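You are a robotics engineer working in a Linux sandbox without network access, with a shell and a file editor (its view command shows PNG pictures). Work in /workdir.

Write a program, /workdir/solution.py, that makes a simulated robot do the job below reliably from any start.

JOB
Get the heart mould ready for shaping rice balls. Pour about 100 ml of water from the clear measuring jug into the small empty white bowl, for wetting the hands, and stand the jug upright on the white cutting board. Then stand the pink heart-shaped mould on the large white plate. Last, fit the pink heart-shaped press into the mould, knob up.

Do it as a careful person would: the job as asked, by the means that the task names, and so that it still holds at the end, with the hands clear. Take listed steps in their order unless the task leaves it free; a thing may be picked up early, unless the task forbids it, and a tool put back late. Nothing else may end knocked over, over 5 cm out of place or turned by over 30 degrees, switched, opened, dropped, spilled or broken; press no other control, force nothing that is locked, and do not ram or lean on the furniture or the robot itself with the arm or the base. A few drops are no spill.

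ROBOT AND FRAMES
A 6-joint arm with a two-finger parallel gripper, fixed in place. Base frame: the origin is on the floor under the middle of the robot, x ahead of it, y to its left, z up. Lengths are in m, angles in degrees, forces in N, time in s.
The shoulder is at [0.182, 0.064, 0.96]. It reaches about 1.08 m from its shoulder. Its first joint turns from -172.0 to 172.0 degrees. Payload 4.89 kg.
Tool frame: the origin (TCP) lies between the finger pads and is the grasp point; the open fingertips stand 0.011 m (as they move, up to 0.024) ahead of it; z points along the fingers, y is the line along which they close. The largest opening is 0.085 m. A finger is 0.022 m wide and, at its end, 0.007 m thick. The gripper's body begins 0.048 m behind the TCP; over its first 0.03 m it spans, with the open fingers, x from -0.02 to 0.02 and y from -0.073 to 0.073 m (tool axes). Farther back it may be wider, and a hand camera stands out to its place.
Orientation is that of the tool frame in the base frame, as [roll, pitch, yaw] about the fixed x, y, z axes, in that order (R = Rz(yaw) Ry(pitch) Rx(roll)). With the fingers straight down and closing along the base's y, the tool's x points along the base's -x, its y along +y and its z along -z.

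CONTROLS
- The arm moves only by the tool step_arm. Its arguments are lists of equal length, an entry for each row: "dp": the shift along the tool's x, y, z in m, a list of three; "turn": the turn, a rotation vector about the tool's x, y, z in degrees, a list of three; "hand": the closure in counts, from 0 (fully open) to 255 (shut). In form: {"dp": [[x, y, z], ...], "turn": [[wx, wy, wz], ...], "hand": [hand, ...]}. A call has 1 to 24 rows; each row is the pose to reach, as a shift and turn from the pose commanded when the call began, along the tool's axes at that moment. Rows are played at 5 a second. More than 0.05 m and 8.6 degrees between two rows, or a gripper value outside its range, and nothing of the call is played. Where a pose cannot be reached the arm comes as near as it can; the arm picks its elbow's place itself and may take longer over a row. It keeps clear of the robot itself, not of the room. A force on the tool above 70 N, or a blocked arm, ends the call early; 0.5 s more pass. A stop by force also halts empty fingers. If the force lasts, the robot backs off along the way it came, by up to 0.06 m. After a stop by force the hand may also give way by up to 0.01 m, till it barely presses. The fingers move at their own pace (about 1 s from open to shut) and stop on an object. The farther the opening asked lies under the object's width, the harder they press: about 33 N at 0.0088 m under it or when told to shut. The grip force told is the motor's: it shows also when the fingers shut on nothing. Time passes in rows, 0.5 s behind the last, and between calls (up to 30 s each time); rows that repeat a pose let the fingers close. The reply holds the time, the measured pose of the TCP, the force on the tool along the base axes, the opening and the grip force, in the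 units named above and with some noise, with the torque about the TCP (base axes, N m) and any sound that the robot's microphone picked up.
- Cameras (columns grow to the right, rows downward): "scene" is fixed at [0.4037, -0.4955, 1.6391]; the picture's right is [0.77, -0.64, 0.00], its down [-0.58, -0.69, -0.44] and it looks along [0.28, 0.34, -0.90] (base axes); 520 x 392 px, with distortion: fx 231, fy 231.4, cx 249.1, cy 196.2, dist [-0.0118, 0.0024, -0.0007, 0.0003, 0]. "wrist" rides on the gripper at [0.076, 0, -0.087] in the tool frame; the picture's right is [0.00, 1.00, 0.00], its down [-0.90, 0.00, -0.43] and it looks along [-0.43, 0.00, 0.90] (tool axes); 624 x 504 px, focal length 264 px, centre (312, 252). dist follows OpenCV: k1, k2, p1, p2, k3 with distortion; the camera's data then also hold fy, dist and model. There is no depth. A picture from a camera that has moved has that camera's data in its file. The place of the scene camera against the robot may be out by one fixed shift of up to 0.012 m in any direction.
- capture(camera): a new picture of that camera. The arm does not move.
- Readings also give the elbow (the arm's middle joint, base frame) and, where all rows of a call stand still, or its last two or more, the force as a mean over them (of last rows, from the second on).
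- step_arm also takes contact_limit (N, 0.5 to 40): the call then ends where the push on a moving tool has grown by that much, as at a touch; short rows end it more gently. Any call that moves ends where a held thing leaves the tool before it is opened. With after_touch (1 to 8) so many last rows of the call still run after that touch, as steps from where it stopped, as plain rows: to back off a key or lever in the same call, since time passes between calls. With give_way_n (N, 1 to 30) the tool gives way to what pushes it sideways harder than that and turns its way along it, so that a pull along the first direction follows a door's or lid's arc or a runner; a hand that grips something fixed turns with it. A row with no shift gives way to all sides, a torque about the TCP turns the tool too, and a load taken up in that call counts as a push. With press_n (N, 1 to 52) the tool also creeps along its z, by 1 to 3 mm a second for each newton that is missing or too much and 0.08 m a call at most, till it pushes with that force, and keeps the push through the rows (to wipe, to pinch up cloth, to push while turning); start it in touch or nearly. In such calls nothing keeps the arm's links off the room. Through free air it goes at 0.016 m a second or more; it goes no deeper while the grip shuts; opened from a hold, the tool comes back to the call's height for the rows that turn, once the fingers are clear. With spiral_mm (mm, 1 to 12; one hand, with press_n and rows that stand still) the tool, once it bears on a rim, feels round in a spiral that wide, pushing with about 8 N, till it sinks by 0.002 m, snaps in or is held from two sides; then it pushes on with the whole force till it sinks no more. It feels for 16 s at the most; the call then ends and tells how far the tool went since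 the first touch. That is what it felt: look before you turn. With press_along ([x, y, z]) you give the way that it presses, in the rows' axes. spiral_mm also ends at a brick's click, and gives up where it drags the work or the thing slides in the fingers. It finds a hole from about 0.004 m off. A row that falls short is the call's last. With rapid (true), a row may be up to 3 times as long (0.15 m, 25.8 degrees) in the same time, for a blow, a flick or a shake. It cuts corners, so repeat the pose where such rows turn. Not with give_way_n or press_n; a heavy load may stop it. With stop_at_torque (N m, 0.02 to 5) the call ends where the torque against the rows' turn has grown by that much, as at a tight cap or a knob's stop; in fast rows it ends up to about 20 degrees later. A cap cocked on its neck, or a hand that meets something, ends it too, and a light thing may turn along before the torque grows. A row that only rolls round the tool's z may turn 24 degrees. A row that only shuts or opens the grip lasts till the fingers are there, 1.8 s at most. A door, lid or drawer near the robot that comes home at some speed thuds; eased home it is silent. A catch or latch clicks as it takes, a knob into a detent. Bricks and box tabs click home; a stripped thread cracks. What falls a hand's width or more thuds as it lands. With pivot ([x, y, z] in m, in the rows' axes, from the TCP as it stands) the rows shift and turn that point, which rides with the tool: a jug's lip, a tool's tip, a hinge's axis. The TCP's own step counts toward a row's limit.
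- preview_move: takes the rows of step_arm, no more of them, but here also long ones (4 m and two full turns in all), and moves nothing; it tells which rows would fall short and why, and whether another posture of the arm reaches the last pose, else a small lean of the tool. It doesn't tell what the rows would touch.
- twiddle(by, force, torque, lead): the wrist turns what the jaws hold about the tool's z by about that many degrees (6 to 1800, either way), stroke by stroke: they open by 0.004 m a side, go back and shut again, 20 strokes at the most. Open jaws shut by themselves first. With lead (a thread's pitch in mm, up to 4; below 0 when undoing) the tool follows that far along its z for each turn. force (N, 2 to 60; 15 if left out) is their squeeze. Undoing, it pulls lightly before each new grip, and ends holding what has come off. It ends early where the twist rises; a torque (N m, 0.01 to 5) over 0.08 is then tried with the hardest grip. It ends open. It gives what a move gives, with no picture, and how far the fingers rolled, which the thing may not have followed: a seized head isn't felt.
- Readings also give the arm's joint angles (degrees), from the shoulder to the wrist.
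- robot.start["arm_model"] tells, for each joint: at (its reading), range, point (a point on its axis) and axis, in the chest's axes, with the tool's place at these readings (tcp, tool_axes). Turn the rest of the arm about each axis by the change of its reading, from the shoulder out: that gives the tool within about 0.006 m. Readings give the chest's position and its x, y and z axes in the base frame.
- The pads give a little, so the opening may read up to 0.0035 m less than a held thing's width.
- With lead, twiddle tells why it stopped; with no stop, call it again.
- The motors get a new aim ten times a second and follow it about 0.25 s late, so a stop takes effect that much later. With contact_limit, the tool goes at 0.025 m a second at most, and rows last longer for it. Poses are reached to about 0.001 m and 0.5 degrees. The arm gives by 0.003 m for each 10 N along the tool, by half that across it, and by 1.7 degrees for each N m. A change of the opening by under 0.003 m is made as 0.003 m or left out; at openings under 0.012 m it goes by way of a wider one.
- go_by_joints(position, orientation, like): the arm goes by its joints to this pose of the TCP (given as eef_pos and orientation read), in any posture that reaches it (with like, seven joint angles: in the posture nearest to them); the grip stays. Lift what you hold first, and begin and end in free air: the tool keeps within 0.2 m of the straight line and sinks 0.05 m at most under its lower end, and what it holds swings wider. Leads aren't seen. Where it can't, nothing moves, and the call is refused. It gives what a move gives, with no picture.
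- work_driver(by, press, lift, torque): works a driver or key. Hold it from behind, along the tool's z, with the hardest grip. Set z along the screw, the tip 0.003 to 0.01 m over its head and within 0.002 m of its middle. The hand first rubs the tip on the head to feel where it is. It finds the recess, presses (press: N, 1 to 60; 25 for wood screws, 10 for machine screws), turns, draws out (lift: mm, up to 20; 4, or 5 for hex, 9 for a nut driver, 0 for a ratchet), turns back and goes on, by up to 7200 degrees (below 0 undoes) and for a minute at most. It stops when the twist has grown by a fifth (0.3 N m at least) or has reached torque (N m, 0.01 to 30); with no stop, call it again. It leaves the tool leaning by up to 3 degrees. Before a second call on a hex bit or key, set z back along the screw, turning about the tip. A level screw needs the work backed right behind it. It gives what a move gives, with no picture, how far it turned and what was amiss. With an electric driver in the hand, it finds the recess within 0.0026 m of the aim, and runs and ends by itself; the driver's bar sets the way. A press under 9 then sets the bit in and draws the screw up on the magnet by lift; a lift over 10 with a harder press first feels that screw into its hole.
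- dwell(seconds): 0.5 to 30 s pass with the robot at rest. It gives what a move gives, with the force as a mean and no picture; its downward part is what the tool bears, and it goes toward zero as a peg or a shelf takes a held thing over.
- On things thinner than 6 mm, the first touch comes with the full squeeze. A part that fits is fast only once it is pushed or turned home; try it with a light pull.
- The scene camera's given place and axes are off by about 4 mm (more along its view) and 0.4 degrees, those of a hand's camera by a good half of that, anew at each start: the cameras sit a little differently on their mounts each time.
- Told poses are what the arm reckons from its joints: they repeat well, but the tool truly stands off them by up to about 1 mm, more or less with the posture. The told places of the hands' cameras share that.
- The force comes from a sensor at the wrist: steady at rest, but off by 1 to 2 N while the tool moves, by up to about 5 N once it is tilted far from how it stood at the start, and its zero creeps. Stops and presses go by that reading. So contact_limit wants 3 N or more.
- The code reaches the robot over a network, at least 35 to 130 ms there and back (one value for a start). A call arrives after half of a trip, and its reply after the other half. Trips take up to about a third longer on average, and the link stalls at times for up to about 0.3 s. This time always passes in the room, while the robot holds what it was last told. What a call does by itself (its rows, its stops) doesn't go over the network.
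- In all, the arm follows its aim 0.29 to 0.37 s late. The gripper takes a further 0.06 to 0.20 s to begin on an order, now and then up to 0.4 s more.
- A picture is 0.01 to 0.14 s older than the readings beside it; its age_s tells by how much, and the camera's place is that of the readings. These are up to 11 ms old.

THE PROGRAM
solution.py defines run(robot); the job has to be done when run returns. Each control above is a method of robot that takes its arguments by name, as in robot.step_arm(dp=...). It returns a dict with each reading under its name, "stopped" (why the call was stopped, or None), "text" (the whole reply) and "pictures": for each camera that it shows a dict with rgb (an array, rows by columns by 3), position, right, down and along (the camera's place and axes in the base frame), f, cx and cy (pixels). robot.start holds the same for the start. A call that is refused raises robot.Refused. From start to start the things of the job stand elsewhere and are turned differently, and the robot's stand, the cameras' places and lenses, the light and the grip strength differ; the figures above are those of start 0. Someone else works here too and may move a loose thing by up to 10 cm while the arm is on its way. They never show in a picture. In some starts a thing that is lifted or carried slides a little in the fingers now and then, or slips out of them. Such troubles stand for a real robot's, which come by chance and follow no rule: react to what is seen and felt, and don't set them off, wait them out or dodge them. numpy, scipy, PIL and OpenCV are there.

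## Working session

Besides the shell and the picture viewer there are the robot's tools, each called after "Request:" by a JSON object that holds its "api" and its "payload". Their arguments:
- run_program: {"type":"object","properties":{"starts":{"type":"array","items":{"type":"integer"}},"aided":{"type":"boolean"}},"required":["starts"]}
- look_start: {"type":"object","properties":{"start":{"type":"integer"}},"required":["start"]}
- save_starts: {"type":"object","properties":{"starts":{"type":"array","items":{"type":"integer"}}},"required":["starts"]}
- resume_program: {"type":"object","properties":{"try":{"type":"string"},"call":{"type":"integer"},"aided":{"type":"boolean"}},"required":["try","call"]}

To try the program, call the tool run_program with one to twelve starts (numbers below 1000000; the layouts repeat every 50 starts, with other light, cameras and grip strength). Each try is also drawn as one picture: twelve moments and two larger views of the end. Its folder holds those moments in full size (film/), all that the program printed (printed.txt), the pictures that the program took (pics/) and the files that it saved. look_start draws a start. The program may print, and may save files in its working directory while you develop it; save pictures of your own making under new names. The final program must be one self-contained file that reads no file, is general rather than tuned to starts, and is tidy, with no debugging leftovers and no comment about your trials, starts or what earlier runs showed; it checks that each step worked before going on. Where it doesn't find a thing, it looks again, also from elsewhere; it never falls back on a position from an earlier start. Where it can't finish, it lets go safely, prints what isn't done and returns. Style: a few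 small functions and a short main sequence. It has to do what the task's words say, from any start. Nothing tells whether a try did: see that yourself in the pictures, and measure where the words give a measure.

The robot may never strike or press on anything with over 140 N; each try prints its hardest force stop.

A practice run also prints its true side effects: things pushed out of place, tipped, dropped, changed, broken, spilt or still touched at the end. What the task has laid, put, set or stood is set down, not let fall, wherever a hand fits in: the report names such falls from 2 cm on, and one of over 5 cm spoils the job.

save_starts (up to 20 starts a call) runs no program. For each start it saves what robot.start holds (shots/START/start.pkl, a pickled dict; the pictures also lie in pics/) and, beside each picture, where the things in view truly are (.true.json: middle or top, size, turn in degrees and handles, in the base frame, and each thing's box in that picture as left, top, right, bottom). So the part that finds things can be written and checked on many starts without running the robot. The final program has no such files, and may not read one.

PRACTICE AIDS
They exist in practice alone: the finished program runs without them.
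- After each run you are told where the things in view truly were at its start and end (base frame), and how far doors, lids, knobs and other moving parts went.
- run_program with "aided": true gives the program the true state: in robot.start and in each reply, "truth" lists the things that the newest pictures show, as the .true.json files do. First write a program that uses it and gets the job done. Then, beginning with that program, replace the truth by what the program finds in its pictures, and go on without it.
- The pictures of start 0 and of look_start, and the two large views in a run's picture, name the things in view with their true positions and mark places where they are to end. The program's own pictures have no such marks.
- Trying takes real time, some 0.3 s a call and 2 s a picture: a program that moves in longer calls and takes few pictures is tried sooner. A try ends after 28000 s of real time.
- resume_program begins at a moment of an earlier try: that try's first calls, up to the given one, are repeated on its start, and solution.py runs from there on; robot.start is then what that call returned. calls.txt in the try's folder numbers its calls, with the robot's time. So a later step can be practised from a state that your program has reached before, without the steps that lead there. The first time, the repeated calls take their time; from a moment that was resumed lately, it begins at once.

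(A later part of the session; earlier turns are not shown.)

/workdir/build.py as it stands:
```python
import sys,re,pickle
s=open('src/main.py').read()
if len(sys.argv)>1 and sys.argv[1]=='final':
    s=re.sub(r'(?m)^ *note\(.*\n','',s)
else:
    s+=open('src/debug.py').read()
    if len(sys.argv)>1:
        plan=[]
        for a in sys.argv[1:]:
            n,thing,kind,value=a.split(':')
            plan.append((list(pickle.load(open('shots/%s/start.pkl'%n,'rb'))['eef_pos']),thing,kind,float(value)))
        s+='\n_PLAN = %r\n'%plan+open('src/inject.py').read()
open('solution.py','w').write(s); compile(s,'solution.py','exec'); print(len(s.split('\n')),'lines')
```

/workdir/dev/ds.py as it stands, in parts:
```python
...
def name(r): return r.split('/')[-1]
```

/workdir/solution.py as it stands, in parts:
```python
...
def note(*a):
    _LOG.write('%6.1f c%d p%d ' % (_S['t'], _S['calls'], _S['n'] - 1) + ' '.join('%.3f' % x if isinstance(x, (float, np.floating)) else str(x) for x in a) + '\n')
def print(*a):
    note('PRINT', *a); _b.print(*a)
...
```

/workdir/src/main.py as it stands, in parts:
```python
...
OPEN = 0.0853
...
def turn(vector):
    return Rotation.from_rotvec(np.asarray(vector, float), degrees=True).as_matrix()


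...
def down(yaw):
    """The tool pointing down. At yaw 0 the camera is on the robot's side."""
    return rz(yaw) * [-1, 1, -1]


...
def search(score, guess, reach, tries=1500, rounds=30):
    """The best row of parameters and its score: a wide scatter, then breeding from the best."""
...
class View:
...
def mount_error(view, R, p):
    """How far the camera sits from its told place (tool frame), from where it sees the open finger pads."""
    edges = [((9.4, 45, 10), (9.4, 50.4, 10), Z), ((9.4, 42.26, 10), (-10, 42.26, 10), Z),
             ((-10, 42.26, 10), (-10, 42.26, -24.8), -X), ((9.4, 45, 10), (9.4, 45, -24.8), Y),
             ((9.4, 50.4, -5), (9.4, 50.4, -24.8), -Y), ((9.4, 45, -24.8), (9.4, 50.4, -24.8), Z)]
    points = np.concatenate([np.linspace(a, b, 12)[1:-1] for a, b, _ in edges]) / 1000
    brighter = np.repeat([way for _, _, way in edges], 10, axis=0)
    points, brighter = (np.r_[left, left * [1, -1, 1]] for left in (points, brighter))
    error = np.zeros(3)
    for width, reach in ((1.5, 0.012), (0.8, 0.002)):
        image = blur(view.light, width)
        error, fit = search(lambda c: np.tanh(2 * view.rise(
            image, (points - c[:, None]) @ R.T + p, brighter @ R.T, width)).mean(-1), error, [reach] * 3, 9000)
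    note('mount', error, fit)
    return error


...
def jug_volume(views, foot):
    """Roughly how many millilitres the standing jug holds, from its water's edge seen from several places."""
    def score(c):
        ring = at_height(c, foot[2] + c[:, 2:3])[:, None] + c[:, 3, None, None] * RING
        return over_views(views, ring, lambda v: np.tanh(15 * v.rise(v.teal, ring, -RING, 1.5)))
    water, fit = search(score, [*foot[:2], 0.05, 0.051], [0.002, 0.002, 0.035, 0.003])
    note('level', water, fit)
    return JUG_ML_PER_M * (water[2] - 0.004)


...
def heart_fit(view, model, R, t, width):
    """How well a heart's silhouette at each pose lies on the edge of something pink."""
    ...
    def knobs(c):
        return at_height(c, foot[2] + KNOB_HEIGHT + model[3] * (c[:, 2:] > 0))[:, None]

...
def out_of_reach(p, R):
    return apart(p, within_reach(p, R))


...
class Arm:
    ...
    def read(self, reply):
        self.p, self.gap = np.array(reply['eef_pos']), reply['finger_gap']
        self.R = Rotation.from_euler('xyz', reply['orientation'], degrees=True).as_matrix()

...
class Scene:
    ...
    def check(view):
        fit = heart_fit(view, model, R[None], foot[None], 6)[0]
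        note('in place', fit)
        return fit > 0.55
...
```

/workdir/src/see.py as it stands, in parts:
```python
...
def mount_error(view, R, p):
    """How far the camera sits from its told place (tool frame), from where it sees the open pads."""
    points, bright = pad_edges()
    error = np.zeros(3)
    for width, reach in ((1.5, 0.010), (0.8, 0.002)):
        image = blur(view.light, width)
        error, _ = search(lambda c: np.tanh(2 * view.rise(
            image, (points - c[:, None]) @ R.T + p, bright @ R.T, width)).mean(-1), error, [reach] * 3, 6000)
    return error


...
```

```bash
cd /workdir && sed -n 330,700p src/main.py
```

```text
# ---------------------------------------------------------------- mould and press

def heart(lobe, tip):
    """Points and inward normals round a heart with these radii at its lobes and at its tip (towards -y)."""
    a, b, c = 0.0173, 0.0141, 0.0295
    flank = np.arctan2(b + c, a) - np.arccos((tip - lobe) / np.hypot(a, b + c))
    angle = np.r_[np.linspace(-np.pi / 2, flank, 4)[1:-1], np.full(14, flank),
                  np.linspace(flank, np.pi - np.arccos(a / lobe), 22)[1:-1]]
    outward = rz(np.degrees(angle))[:, :, 0]
    s = np.r_[0, 0, np.linspace(0, 1, 14), np.ones(20)][:, None]
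    points = (1 - s) * (tip * outward - c * Y) + s * (lobe * outward + [a, b, 0])
    return np.r_[points, points * [-1, 1, 1]], -np.r_[outward, outward * [-1, 1, 1]]


MOULD = *heart(0.02335, 0.0064), 0, MOULD_HEIGHT        # outline, normals, heights of the lower and upper edge
PRESS = *heart(0.01954, 0.0025), 0.00175, 0.00375


def heart_fit(view, model, R, t, width):
    """How well a heart's silhouette at each pose lies on the edge of something pink."""
    outline, inward, low, high = model
    points, inward = placed(outline, R, t), inward @ R.swapaxes(1, 2)
    faces_camera = ((points - view.at) * inward).sum(-1, keepdims=True) > 0
    points = points + R[:, None, :, 2] * np.where(faces_camera, low, high)
    step = np.tanh(view.rise(view.pink, points, inward, width) * (8 if width < 1 else 30))
    seen = view.sample(view.free, points)
    return (step * seen).mean(-1) / np.maximum(seen.mean(-1), 0.4)


def fit_heart(view, model, near):
    """The foot and the heading of an upright heart near a place, and the fit."""
    def score(c, width):
        return heart_fit(view, model, rz(c[:, 2]), at_height(c, near[2]), width)
    pose, _ = search(lambda c: score(c, 4), [*near[:2], 0], [0.045, 0.045, 190], 12000, 15)
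    pose, _ = search(lambda c: score(c, 0.8), pose, [0.004, 0.004, 6], 500, 20)
    return at_height(pose, near[2]), wrap(pose[2]), score(pose[None], 2.5)[0]


def fit_lying_press(view, near):
    """The knob of a press that lies on its side near a place, the heading from plate to knob, and the fit."""
    knob = KNOB_RADIUS * RING[:-1:6]
    stem = np.outer([0.016, 0.021, 0.026, 0.031], [-0.97, 0, 0.22])
    plate = [-0.043, 0, 0.012] + np.outer(np.linspace(-0.022, 0.022, 8), Y)
    inside = np.r_[0.7 * knob, stem, stem, plate]
    outside = np.r_[1.5 * knob[[0, 1, 2, 6, 7]], stem + 0.015 * Y, stem - 0.015 * Y, plate - 0.016 * X]

    def pinkness(points, c):
        return np.tanh(25 * view.sample(view.pink, placed(points, rz(c[:, 2]), at_height(c, near[2] + KNOB_RADIUS))))
    pose, fit = search(lambda c: pinkness(inside, c).mean(-1) - pinkness(outside, c).mean(-1),
                       [*near[:2], 0], [0.06, 0.06, 190], 20000)
    return at_height(pose, near[2] + KNOB_RADIUS), wrap(pose[2]), fit


def mould_filled(view, foot, angle):
    """Whether the press shows inside the mould, seated or not."""
    floor = placed(0.55 * MOULD[0], rz(angle), foot)[None]
    note('mould floor', np.median(view.sample(view.pink, floor)))
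    return np.median(view.sample(view.pink, floor)) > 0.09


def find_knob(view, model, foot, angle):
    """The press's knob, seen from above the heart with this pose. The press may also stand on that heart's edge."""
    outline = view.pixel(placed(model[0] + model[3] * Z, rz(angle), foot))
    cv2.polylines(view.edges, outline.reshape(2, -1, 2).round().astype(np.int32), False, 0, 7)

    def knobs(c):
        return at_height(c, foot[2] + KNOB_HEIGHT + model[3] * (c[:, 2:] > 0))[:, None]

    def score(c):
        pink = np.tanh(15 * view.sample(view.pink, knobs(c) + 0.6 * KNOB_RADIUS * RING)).mean(-1)
        return view.along(knobs(c) + KNOB_RADIUS * RING).mean(-1) + 0.3 * pink
    c, fit = search(score, [*foot[:2], 0], [0.055, 0.055, 1], 12000)
    note('knob', knobs(c[None])[0, 0] - foot, fit)
    return knobs(c[None])[0, 0]


def leaning(knob, foot):
    """The heading towards which the press leans, and its tilt."""
    return heading(knob - foot), np.degrees(np.arcsin(min(0.85, apart(knob, foot) / (knob - foot)[2])))


def press_in_hand(view, R, p, held):
    """The pose in the tool frame of the press, given its last one, and the fit. It may roll about its knob."""
    knob = (held[1] + KNOB_HEIGHT * held[0][:, 2]) * [1, 0, 1]
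    (left, tips), (right, _) = view.pixel(placed(np.array([[0.01, -0.02, 0.018], [0.01, 0.02, 0.018]]), R, p))
    view.free[int(tips):, int(left):int(right)] = 0         # the knob and the lit pads hide part of the outline

    def pose(c):
        turned = turn(c[:, :3]) @ held[0]
        return turned, knob + c[:, 3:] / 1000 - KNOB_HEIGHT * turned[:, :, 2]

    def score(c, width):
        turned, foot = pose(c)
        doubt = 0.003 * ((c / [30, 1.5, 10, 3, 0.4, 3]) ** 2).sum(1)
        return heart_fit(view, PRESS, R @ turned, foot @ R.T + p, width) - doubt
    c, _ = search(lambda c: score(c, 3), np.zeros(6), [22, 8, 14, 5, 0.5, 7], 4000, 15)
    c, _ = search(lambda c: score(c, 0.8), c, [4, 6, 5, 4, 1, 5], 2000, 50)
    note('press held', c, score(c[None], 2.5)[0])
    return tuple(part[0] for part in pose(c[None])), score(c[None], 2.5)[0]


# ---------------------------------------------------------------- the arm

def bearing(p):
    return heading(p - FIRST_JOINT)


def arm_heading(wrist):
    return bearing(wrist) - np.degrees(np.arcsin(WRIST_OFFSET / max(apart(wrist, FIRST_JOINT), 0.15)))


def wrist_turn(p, yaw):
    """How far the last joint is turned from its middle with the tool pointing down at p."""
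    return wrap(yaw - arm_heading(p))


def within_reach(p, R):
    """The point, drawn towards the robot as far as a tool with this orientation needs."""
    wrist = p - HAND_LENGTH * R[:, 2]
    plane = rz(arm_heading(wrist))
    lean = np.arctan2(plane[:, 0] @ R[:, 2], -R[2, 2])
    ahead, _, up = (wrist - FIRST_JOINT) @ plane - WRIST_LINK * np.array([np.cos(lean), 0, np.sin(lean)])
    return p - plane[:, 0] * max(0, ahead - np.sqrt(max(0, ARM_LENGTH ** 2 - up ** 2)))


def out_of_reach(p, R):
    return apart(p, within_reach(p, R))


def yaw_and_lean(p, R, limit=180):
    """An orientation as a yaw, counted the way round that the last joint can turn, and a lean."""
    yaw = heading(-R[:, 0])
    wrist = wrist_turn(p, yaw)
    middle = wrap(yaw - wrist)
    return np.r_[middle + np.clip(wrist, -limit, limit), turn_of(down(yaw).T @ R)]


class Arm:
    """The tool's pose (R, p), its moves, and the pose in the tool frame of what it holds."""

    def __init__(self, robot):
        self.robot, self.opening = robot, OPEN
        self.thing, self.held, self.least_gap = None, None, 0
        self.read(robot.start)
        picture = robot.start['pictures']['wrist']
        view = View(picture, picture['position'])
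        self.camera = self.R.T @ (view.at - self.p) + mount_error(view, self.R, self.p)
        self.camera_axes = view.axes @ self.R

    def read(self, reply):
        self.p, self.gap = np.array(reply['eef_pos']), reply['finger_gap']
        self.R = Rotation.from_euler('xyz', reply['orientation'], degrees=True).as_matrix()

    def look(self, shots=12):
        """A view. The camera's exposure wavers, so where it washes out, the darkest of several shots is kept."""
        pictures = []
        while len(pictures) < shots and min(map(washed_out, pictures), default=1) > 0.2:
            pictures.append(self.robot.capture(camera='wrist')['pictures']['wrist'])
        picture = min(pictures, key=lambda picture: picture['rgb'].mean())
        axes = np.array([picture['right'], picture['down'], picture['along']])
        self.R = Rotation.from_matrix(axes.T @ self.camera_axes).as_matrix()
        return View(picture, self.p + self.R @ self.camera)

    def play(self, poses, feel=False):
        """Go through the poses in one call. With `feel`, stop at a touch and return True."""
        reply = self.robot.step_arm(
            dp=[(self.R.T @ (p - self.p)).tolist() for R, p in poses],
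            turn=[turn_of(self.R.T @ R).tolist() for R, p in poses],
            hand=[round(255 * (1 - self.opening / OPEN))] * len(poses), **({'contact_limit': 4} if feel else {}))
        self.read(reply)
        if self.held and (self.gap < self.least_gap or 'left the tool' in (reply['stopped'] or '')):
            raise Setback('what was held slipped')
        if not (feel and reply['stopped']) and np.linalg.norm(self.p - poses[-1][1]) > 0.012:
            raise Setback(reply['stopped'] or 'the arm fell short')
        return bool(reply['stopped'])

    def follow(self, path, rows, feel=False):
        """Go along path(0..1) in about that many rows, easing in and out."""
        parts = int(np.ceil(max(rows, 1) / 22))
        speed = np.r_[0.5, np.ones(int(np.ceil(max(rows, 1) / parts)) - 1), 0.5]
        shares = np.cumsum(speed) / speed.sum()
        return any(self.play([path((k + s) / parts) for s in shares], feel) for k in range(parts))

    def move(self, R, p, pace=1.0, via=(), feel=False):
        """Go in straight lines to a pose, or as near as the arm reaches, at a share of full speed."""
        points = np.array([self.p, *via, p])
        way = np.r_[0, np.cumsum(np.linalg.norm(np.diff(points, axis=0), axis=1) + 1e-6)]
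        start, end = yaw_and_lean(self.p, self.R), yaw_and_lean(p, R, 173)

        def path(s):
            angles = start + s * (end - start)
            tool = down(angles[0]) @ turn(angles[1:])
            point = np.array([np.interp(s * way[-1], way, c) for c in points.T])
            return tool, point if feel else within_reach(point, tool)
        samples = np.array([path(s)[1] for s in np.linspace(0, 1, 41)])
        length = 40 * np.linalg.norm(np.diff(samples, axis=0), axis=1).max()
        return self.follow(path, max(length / 0.045, np.linalg.norm(end - start) / 7.8) / pace, feel)

    def travel(self, R, p):
        """Go up, across above everything on the worktop, and down."""
        if self.p[2] < TRAVEL_HEIGHT - 0.005:
            self.move(self.R, at_height(self.p, TRAVEL_HEIGHT))
        if p[2] < TRAVEL_HEIGHT:
            self.move(R, at_height(p, TRAVEL_HEIGHT))
        self.move(R, p)

    def viewpoint(self, spot, height, R):
        """Where the tool has to be for its camera to be that high over a spot."""
        return at_height(spot, COUNTER + height) - R @ self.camera

    def look_down(self, spot, height):
        for R in down(bearing(spot) - np.array([0, 50, 100])):
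            p = self.viewpoint(spot, height, R)
            if not out_of_reach(p, R):
                break
        self.travel(R, within_reach(p, R))
        return self.look()

    def fingers(self, opening):
        self.opening = opening
        self.play([(self.R, self.p)] * 3)

    def holding_at(self, R, foot):
        """The tool's pose that puts the held thing at this pose."""
        tool = R @ self.held[0].T
        return tool, foot - tool @ self.held[1]

    def release(self):
        self.held = None
        self.fingers(min(OPEN, self.gap + 0.014))
        self.move(self.R, self.p + 0.075 * Z, 0.5)


# ---------------------------------------------------------------- the worktop

def survey_views(arm, x):
    for y in (0.33, 0.03, -0.27):
        arm.travel(down(0) @ turn(-8 * Y), np.array([x, y, COUNTER + 0.42 - 0.6 * (x - 0.47)]))
        yield arm.look()


def outlooks(arm, near, height):
    """Views in search of a thing: from above its last place, from higher up, then of the whole worktop."""
    arm.opening = OPEN
    yield arm.look_down(near, height)
    yield arm.look_down(near, height + 0.1)
    yield from survey_views(arm, 0.47)
    yield from survey_views(arm, 0.6)


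def locate(arm, name, near, height, find):
    """Search until find(view) gives a place, and have it confirmed from straight above."""
    for view in outlooks(arm, near, height):
        found = find(view)
        for tolerance in (0.035, 0.06):
            if found and np.linalg.norm(view.at - at_height(found[0], COUNTER + height)) > tolerance:
                view = arm.look_down(found[0], height)
                found = find(view)
        if found and apart(view.at, found[0]) < 0.1:
            return found, view
    raise Setback(f'the {name} is not to be seen')


class Scene:
    """Where the things were last seen, and what is known of the water."""

    def __init__(self):
        self.bowl = self.plate = self.board = self.jug = self.mould = self.press = None
        self.clutter, self.spare_places = [], []
        self.water, self.tilt, self.poured = None, 0, 0

    def ground(self, p):
        """The point under p on the plate, the board or the worktop."""
        if apart(p, self.plate) < PLATE_RIM[0]:
            return at_height(p, COUNTER + PLATE_FLOOR)
        on_board = (abs((p - self.board[0]) @ rz(self.board[1]))[:2] < BOARD[:2]).all()
        return at_height(p, COUNTER + BOARD[2] * on_board)

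    def room(self, points, but=None):
        """Each point's distance from the nearest thing that is as tall as it is high."""
        things = {'bowl': (self.bowl, 0.06, 0.062), 'jug': (self.jug, 0.105, 0.16),
                  'mould': (self.mould, 0.04, 0.043), 'press': (self.press, 0.035, 0.058)}
        things = [thing for name, thing in things.items() if name != but] + self.clutter
        return np.min([np.where(points[..., 2] < COUNTER + top, apart(points, foot) - radius, 1)
                       for foot, radius, top in things], axis=0)

    def hand_room(self, R, p, but):
        """The least room round the fingertips, the knuckles, the camera and the wrist."""
        parts = [[0, 0.025, 0.025], [0, 0.06, -0.03], [0.1, 0.02, -0.06], [0.03, 0.04, -0.1], [-0.03, 0.04, -0.1]]
        return self.room(placed(np.r_[parts, np.multiply(parts, [1, -1, 1])], R, p), but).min()

    def spare_place(self, but):
        """A flat, free place on the worktop, where something stood before."""
        def merit(p):
            return min(self.room(p, but), 0.16, p[0] - AREA[0][0] + AREA[1][0]) - 0.1 * apart(p, getattr(self, but))
        return max(self.spare_places, key=merit)

    def best_fit(self, view, fit):
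        """The best result of a fit at the pink patches that the view shows steeply enough."""
        spots = [spot for spot in view.patches(view.pink > 0.03) if apart(spot, view.at) < view.at[2] - spot[2]]
        fits = [fit(self.ground(spot)) for spot in spots]
        best = max(fits, key=lambda result: result[2], default=(None, 0, 0))
        note('best', *best)
        return best

    def find_mould(self, view):
        """The foot and the heading of the mould, or None."""
        foot, angle, fit = self.best_fit(view, lambda spot: fit_heart(view, MOULD, spot))
        return (foot, angle) if fit > 0.72 else None

    def find_press(self, view):
        """The press's knob, its heading (if tilted: the way it leans) and its tilt, or None."""
        mould = self.find_mould(view)
        if mould:
            outline = placed(1.04 * MOULD[0], rz(mould[1]), mould[0])
            view.hide(np.r_[outline, outline + MOULD_HEIGHT * Z])
        foot, angle, fit = self.best_fit(view, lambda spot: fit_heart(view, PRESS, spot))
        if fit > 0.72:
            knob = find_knob(view, PRESS, foot, angle) if apart(foot, view.at) < 0.1 else foot
            return (knob, *leaning(knob, foot)) if apart(knob, foot) > 0.008 else (foot + KNOB_HEIGHT * Z, angle, 0)
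        knob, towards, fit = self.best_fit(view, lambda spot: fit_lying_press(view, spot))
        return (knob, towards, 105) if fit > 0.55 and (fit > 0.72 or apart(knob, view.at) > 0.1) else None

    def update_plate(self, view):
        plate = find_rim([view], PLATE_RIM, self.plate, (0.11, 0.11))
        self.plate = self.plate if plate is None else plate

    def mould_on_plate(self, view):
        self.update_plate(view)
        return apart(self.mould, self.plate) < 0.04


# ---------------------------------------------------------------- taking, carrying, setting down

def take(arm, thing, R, p, held, in_place):
    """Come down on a thing, grip it if it is still in place, and lift it. Returns the view from just above it."""
    grip = GRIPS[thing]
    arm.opening = grip.opening
    arm.travel(R, p + grip.approach * Z)
    view = arm.look()
    if not in_place(view) or arm.move(R, p, feel=True) or not in_place(arm.look()):
        raise Setback('it has moved, or something is in the way')
    arm.fingers(0)
    note('gap', arm.gap)
    if not grip.gaps[0] < arm.gap < grip.gaps[1]:
        raise Setback('the fingers missed it')
    arm.thing, arm.held, arm.least_gap = thing, (R.T @ held[0], R.T @ (held[1] - p)), 0.75 * arm.gap - 0.001
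    arm.move(R, at_height(p, max(grip.carry_height, p[2] + 0.03)), 0.3)
    return view


def heart_in_place(model, R, foot):
    def check(view):
        fit = heart_fit(view, model, R[None], foot[None], 6)[0]
        note('in place', fit)
        return fit > 0.55
    return check


def carry(arm, scene, R, p):
    """Carry the mould or the press low over the worktop, away from its edge and round the other things."""
    start, p, grip, s = arm.p, within_reach(p, R), GRIPS[arm.thing], np.linspace(0, 1, 12)[:, None, None]

    def points(c):
        corners = at_height(start), at_height(c[:, :2]), at_height(c[:, 2:]), at_height(p)
        return np.concatenate([a + s * (b - a) for a, b in zip(corners, corners[1:])])

    def score(c):
        way = points(c)
        between = np.minimum(apart(way[1:], start), apart(way[1:], p)) / 0.1
        room = np.minimum(scene.room(way[1:], arm.thing), way[1:, :, 0] - FRONT)
```

```bash
cd /workdir && sed -n 700,1100p src/main.py
```

```text
        room = np.minimum(scene.room(way[1:], arm.thing), way[1:, :, 0] - FRONT)
        squeeze = (0.09 - room).clip(0) / 0.03 * between.clip(0, 1)
        return -(apart(way[1:], way[:-1]) * (1 + squeeze ** 3)).sum(0)
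    route, _ = search(score, [0.6, 0.03, 0.6, 0.03], [0.2, 0.52, 0.2, 0.52], 3000)
    way = points(route[None])[:, 0]
    tight = way[(scene.room(way, arm.thing) < grip.extent) & (apart(way, p) > 0.08)]
    note('route', route, scene.room(way, arm.thing).min(), len(tight))
    heights = [np.interp(apart(way, end), [0.16, 0.24], [end[2], grip.carry_height]) for end in (start, p)]
    heights.append(grip.carry_height + 0.05 * (apart(way[:, None], tight) < 0.05).any(1))
    way[:, 2] = np.max(heights, axis=0)
    try:
        arm.move(R, p, 0.65, via=way[:-1])
    finally:
        setattr(scene, arm.thing, scene.ground(arm.p))


def set_down(arm, R, p):
    """Lower the held thing until it bears on something, about at this pose of the tool, and let go."""
    arm.move(R, p + GRIPS[arm.thing].approach * Z, 0.5)
    touched = arm.move(R, p - 0.02 * Z, 0.08, feel=True)
    note('set down', arm.p - p)
    if not touched:
        raise Setback('it met no support')
    arm.release()


def put_back(arm, scene):
    """Stand the held thing at a free place."""
    if arm.thing == 'jug':
        scene.jug = scene.spare_places[0]
        R, p = arm.holding_at(rz(bearing(scene.jug) - 140), scene.jug)
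        arm.move(R, at_height(arm.p, p[2] + 0.1), 0.5)
        arm.move(R, p + 0.1 * Z, 0.6)
    else:
        R = down(bearing(arm.p))
        p = scene.spare_place(arm.thing) - R @ arm.held[1]
        arm.move(arm.R, at_height(arm.p, GRIPS[arm.thing].carry_height + 0.025), 0.5)
        carry(arm, scene, R, p + 0.05 * Z)
    set_down(arm, R, p)


def let_go(arm, scene):
    """Put back whatever the hand still holds, or failing that lower it where it is, and clear the hand."""
    for last_try in (False, False, True):
        try:
            arm.read(arm.robot.dwell(seconds=1))
            if not arm.held or arm.gap <= arm.least_gap:
                arm.held = None
                arm.fingers(max(arm.opening, min(OPEN, arm.gap + 0.02)))
                arm.move(arm.R, arm.p + 0.075 * Z * (arm.p[2] < TRAVEL_HEIGHT), 0.5)
            elif last_try:
                arm.move(arm.R, at_height(arm.p), 0.08, feel=True)
                arm.release()
            else:
                put_back(arm, scene)
            return
        except (Setback, arm.robot.Refused) as why:
            print(f'letting go: {why}')


# ---------------------------------------------------------------- the steps

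def survey(arm, scene):
    """Find all the things of the job."""
    arm.opening, views = OPEN, []
    for x in (0.47, 0.6, 0.53):
        views = list(survey_views(arm, x))
        if scene.bowl is None:
            scene.bowl = find_rim(views, BOWL_RIM)
        if scene.plate is None:
            scene.plate = find_rim(views, PLATE_RIM)
        scene.board = scene.board or find_board(views)
        if scene.bowl is None or scene.plate is None or scene.board is None:
            continue
        scene.jug = spot_jug(views, scene.bowl)
        mould = next(filter(None, map(scene.find_mould, views)), None)
        press = next(filter(None, map(scene.find_press, views)), None)
        if scene.jug is not None and mould and press:
            break
    else:
        raise Setback('not all the things are to be seen')
    scene.mould, scene.press = mould[0], scene.ground(press[0])
    scene.spare_places = [scene.jug, scene.mould, scene.press]
    scene.clutter = [(spot, 0.04, 0.058) for spot in views[0].patches(views[0].yellow > 0.12)]
    mixing_bowl = find_rim(views, MIXING_BOWL_RIM)
    if mixing_bowl is not None:
        scene.clutter.append((mixing_bowl, 0.11, 0.125))
    note('clutter', [c[0] for c in scene.clutter])


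def take_jug(arm, scene):
    """Pinch the jug's wall from above, beside the handle."""
    def find(view):
        spot = spot_jug([view], scene.bowl, scene.poured)
        return spot is not None and find_jug(view, scene.ground(spot))
    (foot, handle), top_view = locate(arm, 'jug', scene.jug, 0.37, find)
    scene.jug = foot
    side_view = take(arm, 'jug', rz(handle) @ JUG_GRIP[0], foot + rz(handle) @ JUG_GRIP[1], (rz(handle), foot),
                     lambda view: find_jug(view, foot, handle, (0.005, 0.005, 5), 0.15))
    if scene.water is None:
        scene.water = jug_volume([top_view, side_view], foot)


def watch_jug(arm, view):
    held, fit = jug_in_hand(view, arm.R, arm.p)
    if fit < 0.13:
        raise Setback('the jug is not seen well in the hand')
    arm.held = held


def measure_water(arm, scene):
    """With the jug in hand, look into the bowl and reckon how much has been poured."""
    for height in (0.29, 0.29, 0.36, 0.29):
        R = down(bearing(scene.bowl) - 80)
        p = arm.viewpoint(scene.bowl + R @ [-0.008, 0.02, 0], height, R)
        arm.move(R, (arm.p + p) / 2, 0.65)                  # the jug ends its swing before it nears the bowl
        arm.move(R, p, 0.65)
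        view = arm.look()
        bowl = find_rim([view], BOWL_RIM, scene.bowl, (0.12, 0.12))
        if bowl is not None:
            moved, scene.bowl = apart(bowl, scene.bowl), bowl
            if moved < 0.02:
                break
    else:
        raise Setback('the bowl is not to be seen')
    watch_jug(arm, view)
    seen = bowl_volume([view, arm.look(), arm.look()], bowl) if scene.tilt else 0
    kept = np.interp(scene.tilt, JUG_TILTS, JUG_KEEPS)
    if seen:
        scene.water = (scene.water + seen + kept) / 2 if scene.poured > 15 else seen + kept
    elif seen == 0 and scene.poured == 0:
        scene.water = min(scene.water, kept)
    scene.poured = seen or max(0, scene.water - kept)
    note('POURED', seen, 'tilt', scene.tilt, 'water', scene.water)


def tip_jug(arm, scene, tilt):
    """Tip the jug over the bowl to this tilt, hold it there while the water runs, and right it again."""
    upright = rz(bearing(scene.bowl) - 140)

    def pose(angle):
        jug = upright @ turn(-angle * Y)
        hang = (jug @ (JUG_LIP + JUG_WATER_RADIUS * X))[2] + 0.03 * np.cos(np.radians(angle)) ** 2
        lip = at_height(scene.bowl + 0.015 * upright[:, 0], COUNTER + BOWL_RIM[1] + max(0.035, hang))
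        return arm.holding_at(jug, lip - jug @ JUG_LIP)
    arm.move(*pose(0), 0.65)
    arm.follow(lambda s: pose(s * (tilt - 13)), (tilt - 13) / 5)
    watch_jug(arm, arm.look(1))
    scene.tilt = tilt
    arm.follow(lambda s: pose(tilt - 13 * (1 - s)), 14)
    for _ in range(2):
        watch_jug(arm, arm.look(1))
        arm.play([pose(tilt)] * 3)
    arm.follow(lambda s: pose(tilt * (1 - s)), 16)


def pour_water(arm, scene):
    """Pour a part, see in the bowl how much that was, and top it up."""
    take_jug(arm, scene)
    measure_water(arm, scene)
    while scene.poured < 0.89 * WANTED_ML:
        if scene.tilt >= JUG_TILTS[-1]:
            raise Setback('the jug is empty')
        if arm.held[1][2] > JUG_HELD[1][2] + 0.025:
            raise Setback('the jug has slid too far in the fingers')
        aim = WANTED_ML * (1.02 if scene.poured > 15 else 0.42)
        tip_jug(arm, scene, np.interp(scene.water - aim, JUG_KEEPS[::-1], JUG_TILTS[::-1]))
        measure_water(arm, scene)


def stand_jug(arm, scene):
    if not arm.held:
        scene.board = find_board(list(survey_views(arm, 0.47))) or scene.board
        take_jug(arm, scene)
    for offset in ([-0.02, -0.05, 0.25], [-0.08, -0.05, 0.3], [-0.05, 0.03, 0.25]):
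        arm.move(down(0), scene.board[0] + offset, 0.65)
        board = find_board([arm.look()], scene.board[0], (0.11, 0.11))
        if board:
            break
    else:
        raise Setback('the board is not to be seen')
    scene.board, scene.jug, jug = board, board[0], rz(-60)
    set_down(arm, *arm.holding_at(jug, scene.jug))
    for shift in (0, 0.05 * Z, 0.05 * Y):
        arm.move(arm.R, arm.p + shift)
        if find_jug(arm.look(), scene.jug, heading(jug[:, 0]), (0.015, 0.015, 20), 0.15):
            return
    raise Setback('the jug is not seen upright on the board')


def locate_mould(arm, scene, height=0.3):
    (scene.mould, angle), view = locate(arm, 'mould', scene.mould, height, scene.find_mould)
    return angle, view


def take_mould(arm, scene):
    """Pinch the mould's wall on one of its straight flanks."""
    angle, _ = locate_mould(arm, scene)
    grips = [(down(angle + 47 * side + flip), scene.mould + rz(angle) @ [0.0196 * side, -0.0156, 0.03])
             for side in (1, -1) for flip in (0, 180)]

    def merit(grip):
        R, p = grip
        step = max(scene.ground(p + 0.025 * side * R[:, 1])[2] for side in (1, -1)) - scene.mould[2]
        return min(scene.hand_room(R, p, 'mould'), 0.02) - 2 * step - 5e-5 * abs(wrist_turn(p, heading(-R[:, 0])))
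    pose = rz(angle), scene.mould
    take(arm, 'mould', *max(grips, key=merit), pose, heart_in_place(MOULD, *pose))


def stand_mould(arm, scene):
    take_mould(arm, scene)
    R = down(bearing(scene.plate))
    carry(arm, scene, R, at_height(scene.plate + 0.02 * R[:, 0], COUNTER + 0.085))
    scene.update_plate(arm.look())
    scene.mould = scene.ground(within_reach(scene.plate + 0.15 * Z, R))
    set_down(arm, R, scene.mould - R @ arm.held[1])
    if not scene.mould_on_plate(locate_mould(arm, scene)[1]):
        raise Setback('the mould is not on the middle of the plate')


def right_press(arm, scene, knob, towards, tilt):
    """Take a press that leans or lies by its knob, and stand it up at a free place."""
    axis = rz(towards) @ turn(tilt * Y)
    across, floor = axis[:, 1], scene.ground(knob)[2]
    yaw = min((towards, towards + 180), key=lambda yaw: abs(wrist_turn(knob, yaw)))
    for lean in np.minimum((36, 18, 0), tilt):
        R = turn(lean * across) @ down(yaw)
        p = knob - 0.002 * axis[:, 2] - 0.012 * R[:, 2]
        p[2] = max(p[2], floor + 0.027)
        if scene.hand_room(R, p, 'press') > 0.005 and not out_of_reach(p + 0.05 * Z, R):
            break
    note('right', knob, towards, tilt, lean)
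    take(arm, 'press', R, p, (axis, knob - KNOB_HEIGHT * axis[:, 2]), lambda view: True)
    place = scene.spare_place('press')
    swing = np.clip(lean - tilt, -40, 0) if tilt - lean < 85 else lean
    spin = bearing(place) - yaw
    R = rz(spin) @ turn(swing * across) @ down(yaw)
    carry(arm, scene, R, at_height(place, GRIPS['press'].carry_height))
    outline = placed(np.r_[0.03 * RING, KNOB_HEIGHT * Z + KNOB_RADIUS * RING], R @ arm.held[0], R @ arm.held[1])
    set_down(arm, R, place - outline[:, 2].min() * Z)


def beside_mould(arm, scene, R):
    """The tool's place from which the camera sees both the mould and the held press."""
    return arm.viewpoint(scene.mould - 0.005 * R[:, 0], 0.215, R)


def take_press(arm, scene, mould_angle):
    """Grip the press by its knob, with the hand so turned that it can later see and reach the mould."""
    for _ in range(4):
        (knob, angle, tilt), _ = locate(arm, 'press', scene.press, 0.3, scene.find_press)
        scene.press = scene.ground(knob)
        if not tilt:
            break
        right_press(arm, scene, knob, angle, tilt)
    else:
        raise Setback('the press does not stand up')
    p = knob + 0.014 * Z

    def merit(yaw):
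        later = yaw + mould_angle - angle
        view = beside_mould(arm, scene, down(later))
        wrists = abs(np.array([wrist_turn(p, yaw), wrist_turn(view, later), wrist_turn(scene.mould, later)]))
        room = min(scene.hand_room(down(yaw), p, 'press'), scene.hand_room(down(later), view, 'mould'), 0.03)
        leaning = [out_of_reach(scene.mould + 0.11 * Z, down(later) @ turn(lean * X)) for lean in (12, -12)]
        short = 2 * out_of_reach(view, down(later)) + np.mean(leaning)
        return room - short - 2e-5 * wrists.sum() - (wrists.max() > 155)
    pose = rz(angle), knob - KNOB_HEIGHT * Z
    take(arm, 'press', down(max(range(0, 360, 10), key=merit)), p, pose, heart_in_place(PRESS, *pose))


def insert_press(arm, scene, angle):
    """Line the held press up with the mould and lower it in by feel. If it keeps meeting the rim, aim aside."""
    gripped, R = arm.held, arm.holding_at(rz(angle), scene.mould)[0]
    carry(arm, scene, R, beside_mould(arm, scene, R))
    for aside in 0.0012 * np.r_[np.zeros((2, 3)), RING[[0, 24, 12, 36, 6, 30]]]:
        arm.move(R, beside_mould(arm, scene, R), 0.65)
        view = arm.look()
        held, fit = press_in_hand(view, arm.R, arm.p, gripped)
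        view.hide(placed(placed(1.08 * PRESS[0], *held), arm.R, arm.p))
        mould = scene.find_mould(view)
        if fit < 0.65 or not mould:
            raise Setback('the press or the mould is not seen well')
        arm.held, (scene.mould, angle) = held, mould
        if not scene.mould_on_plate(view):
            raise Setback('the mould has left the plate')
        R, p = arm.holding_at(rz(angle), scene.mould + aside)
        if out_of_reach(p + 0.035 * Z, R) > 0.004:
            raise Setback('the press has turned too far in the fingers')
        if abs(turn_of(arm.R.T @ R)[2]) < 12 and apart(view.at, scene.mould) < 0.04:
            for height in (0.06, 0.047):                    # the short second move takes up the arm's lag
                arm.move(R, p + height * Z, 0.65)
                note('above', arm.p - p, turn_of(arm.R.T @ R))
            scene.press = scene.mould
            arm.move(R, p - 0.006 * Z, 0.055, feel=True)
            note('inserted', arm.p - p)
            if arm.p[2] < p[2] + 0.006:
                return
            arm.move(R, at_height(arm.p, p[2] + 0.06), 0.3)
    raise Setback('the press does not go in')


def fit_press(arm, scene):
    """Put the press into the mould, until a look from above shows it seated there."""
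    for _ in range(4):
        angle, view = locate_mould(arm, scene)
        if mould_filled(view, scene.mould, angle):
            knob = find_knob(view, MOULD, scene.mould, angle)
            if np.linalg.norm(knob - scene.mould - KNOB_HEIGHT * Z) < 0.006:
                return
            right_press(arm, scene, knob, *leaning(knob, scene.mould))
        elif scene.mould_on_plate(view):
            take_press(arm, scene, angle)
            insert_press(arm, scene, angle)
            arm.release()
        else:
            stand_mould(arm, scene)
    raise Setback('the press is not seated')


def attempt(step, arm, scene):
    """Do a step, with several tries. The hand is left empty and clear if it fails."""
    for _ in range(8):
        try:
            note('STEP', step.__name__)
            step(arm, scene)
            return True
        except (Setback, arm.robot.Refused) as why:
            print(f'{step.__name__}: {why}')
        let_go(arm, scene)
        if arm.held:
            break
    return False


def run(robot):
    arm, scene = Arm(robot), Scene()
    steps = [(survey, 'finding the things'), (pour_water, 'the water in the bowl'), (stand_jug, 'the jug on the board'),
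             (stand_mould, 'the mould on the plate'), (fit_press, 'the press in the mould')]
    for k, (step, _) in enumerate(steps):
        if not attempt(step, arm, scene):
            print('Not done:', ', '.join(what for _, what in steps[k:]))
            return
    print(f'Done, with about {scene.poured:.0f} ml in the bowl.')
```

```bash
cd /workdir && cp src/main.py /tmp/main_034.py && cat dev/ed.py && python - <<'E'
s=open('src/main.py').read()
def rep(a,b):
    global s
    assert s.count(a)==1,(a,s.count(a))
    s=s.replace(a,b)
rep("error, fit = search(lambda c: np.tanh(2","error, _ = search(lambda c: np.tanh(2")
rep("    note('mount', error, fit)\n","    note('mount', error)\n")
rep("    water, fit = search(score, [*foot[:2], 0.05, 0.051]","    water, _ = search(score, [*foot[:2], 0.05, 0.051]")
rep("    note('level', water, fit)\n","    note('level', water)\n")
rep("    c, fit = search(score, [*foot[:2], 0], [0.055, 0.055, 1], 12000)\n    note('knob', knobs(c[None])[0, 0] - foot, fit)\n","    c, _ = search(score, [*foot[:2], 0], [0.055, 0.055, 1], 12000)\n    note('knob', knobs(c[None])[0, 0] - foot)\n")
rep("""        best = max(fits, key=lambda result: result[2], default=(None, 0, 0))
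        note('best', *best)
        return best
""","""        note('best', *max(fits, key=lambda result: result[2], default=(None, 0, 0)))
        return max(fits, key=lambda result: result[2], default=(None, 0, 0))
""")
rep("""    def check(view):
        fit = heart_fit(view, model, R[None], foot[None], 6)[0]
        note('in place', fit)
        return fit > 0.55
    return check
""","""    return lambda view: heart_fit(view, model, R[None], foot[None], 6)[0] > 0.55
""")
rep("""    arm.opening, views = OPEN, []
    for x in""","""    arm.opening = OPEN
    for x in""")
rep("""        leaning = [out_of_reach(scene.mould + 0.11 * Z, down(later) @ turn(lean * X)) for lean in (12, -12)]
        short = 2 * out_of_reach(view, down(later)) + np.mean(leaning)
""","""        leans = [out_of_reach(scene.mould + 0.11 * Z, down(later) @ turn(lean * X)) for lean in (12, -12)]
        short = 2 * out_of_reach(view, down(later)) + np.mean(leans)
""")
open('src/main.py','w').write(s)
E
python build.py final; python -m pyflakes solution.py 2>&1 | head; awk 'length>120' solution.py | wc -l; grep -n "note\|pickle\|open(" solution.py; grep -n "#" solution.py | grep -v -- "-----"
```

```text
s=open('/workdir/src/main.py').read()
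def rep(a,b):
    global s
    assert s.count(a)==1,(s.count(a),a); s=s.replace(a,b)
def between(a,b,new):
    global s
    i=s.index(a); j=s.index(b,i); s=s[:i]+new+s[j:]
def save(): open('/workdir/src/main.py','w').write(s)
1018 lines
python3.13: No module named pyflakes
0
13:COUNTER = 0.900                                         # height of the worktop
14:AREA = np.array([0.63, 0.03]), np.array([0.30, 0.58])   # middle and half size of the part within reach
15:FRONT = 0.40                                            # the worktop's front edge may be this far ahead
17:BOWL_RIM = 0.0592, 0.0595                               # radius, height
18:BOWL_INSIDE = [0.004, 0.006, 0.0214, 0.035, 0.06], [0.0, 0.0226, 0.0409, 0.0477, 0.057]   # heights, radii
21:BOARD = 0.190, 0.130, 0.011                             # half length, half width, height
23:JUG_LIP = np.array([-0.0695, 0, 0.1415])                # from the jug's foot; its handle points along +x
24:JUG_TILTS = [0, 30, 60, 64, 67, 70, 73, 76, 80, 88]     # degrees, and the ml that stay in the jug at each
27:KNOB_RADIUS, KNOB_HEIGHT = 0.0125, 0.047                # the height of its middle over the press's foot
32:TRAVEL_HEIGHT = COUNTER + 0.21                          # the fingertips clear the jug
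270:JUG_GRIP = down(56.3) @ turn(-3.8 * X), rz(-33.7) @ [0.055, 0, 0.104]    # the tool on the wall beside the handle
271:JUG_HELD = JUG_GRIP[0].T, -JUG_GRIP[0].T @ JUG_GRIP[1]                # the jug in the tool frame
336:MOULD = *heart(0.02335, 0.0064), 0, MOULD_HEIGHT        # outline, normals, heights of the lower and upper edge
405:    view.free[int(tips):, int(left):int(right)] = 0         # the knob and the lit pads hide part of the outline
794:        arm.move(R, (arm.p + p) / 2, 0.65)                  # the jug ends its swing before it nears the bowl
967:            for height in (0.06, 0.047):                    # the short second move takes up the arm's lag
```

```bash
cd /workdir && cat > dev/lint.py <<'E'
import ast,sys
src=open('solution.py').read(); tree=ast.parse(src)
names=[n.id for n in ast.walk(tree) if isinstance(n,ast.Name) and isinstance(n.ctx,ast.Load)]+[n.attr for n in ast.walk(tree) if isinstance(n,ast.Attribute) and isinstance(n.ctx,ast.Load)]
for n in ast.walk(tree):
    if isinstance(n,(ast.FunctionDef,ast.ClassDef)) and n.name not in names and not n.name.startswith('__') and n.name!='run': print('unused def',n.name)
    if isinstance(n,ast.FunctionDef):
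        st={m.id for m in ast.walk(n) if isinstance(m,ast.Name) and isinstance(m.ctx,ast.Store)}|{a.arg for a in n.args.args}
        ld={m.id for m in ast.walk(n) if isinstance(m,ast.Name) and isinstance(m.ctx,ast.Load)}
        if st-ld-{'_'}: print(n.name,st-ld-{'_'})
for n in tree.body:
    if isinstance(n,ast.Assign):
        for m in ast.walk(n):
            if isinstance(m,ast.Name) and isinstance(m.ctx,ast.Store) and m.id not in names: print('unused const',m.id)
for n in ast.walk(tree):
    if isinstance(n,ast.Attribute) and isinstance(n.ctx,ast.Store) and n.attr not in names: print('unused attr',n.attr)
E
python dev/lint.py; tail -30 solution.py
```

```text
            insert_press(arm, scene, angle)
            arm.release()
        else:
            stand_mould(arm, scene)
    raise Setback('the press is not seated')


def attempt(step, arm, scene):
    """Do a step, with several tries. The hand is left empty and clear if it fails."""
    for _ in range(8):
        try:
            step(arm, scene)
            return True
        except (Setback, arm.robot.Refused) as why:
            print(f'{step.__name__}: {why}')
        let_go(arm, scene)
        if arm.held:
            break
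    return False


def run(robot):
    arm, scene = Arm(robot), Scene()
    steps = [(survey, 'finding the things'), (pour_water, 'the water in the bowl'), (stand_jug, 'the jug on the board'),
             (stand_mould, 'the mould on the plate'), (fit_press, 'the press in the mould')]
    for k, (step, _) in enumerate(steps):
        if not attempt(step, arm, scene):
            print('Not done:', ', '.join(what for _, what in steps[k:]))
            return
    print(f'Done, with about {scene.poured:.0f} ml in the bowl.')
```

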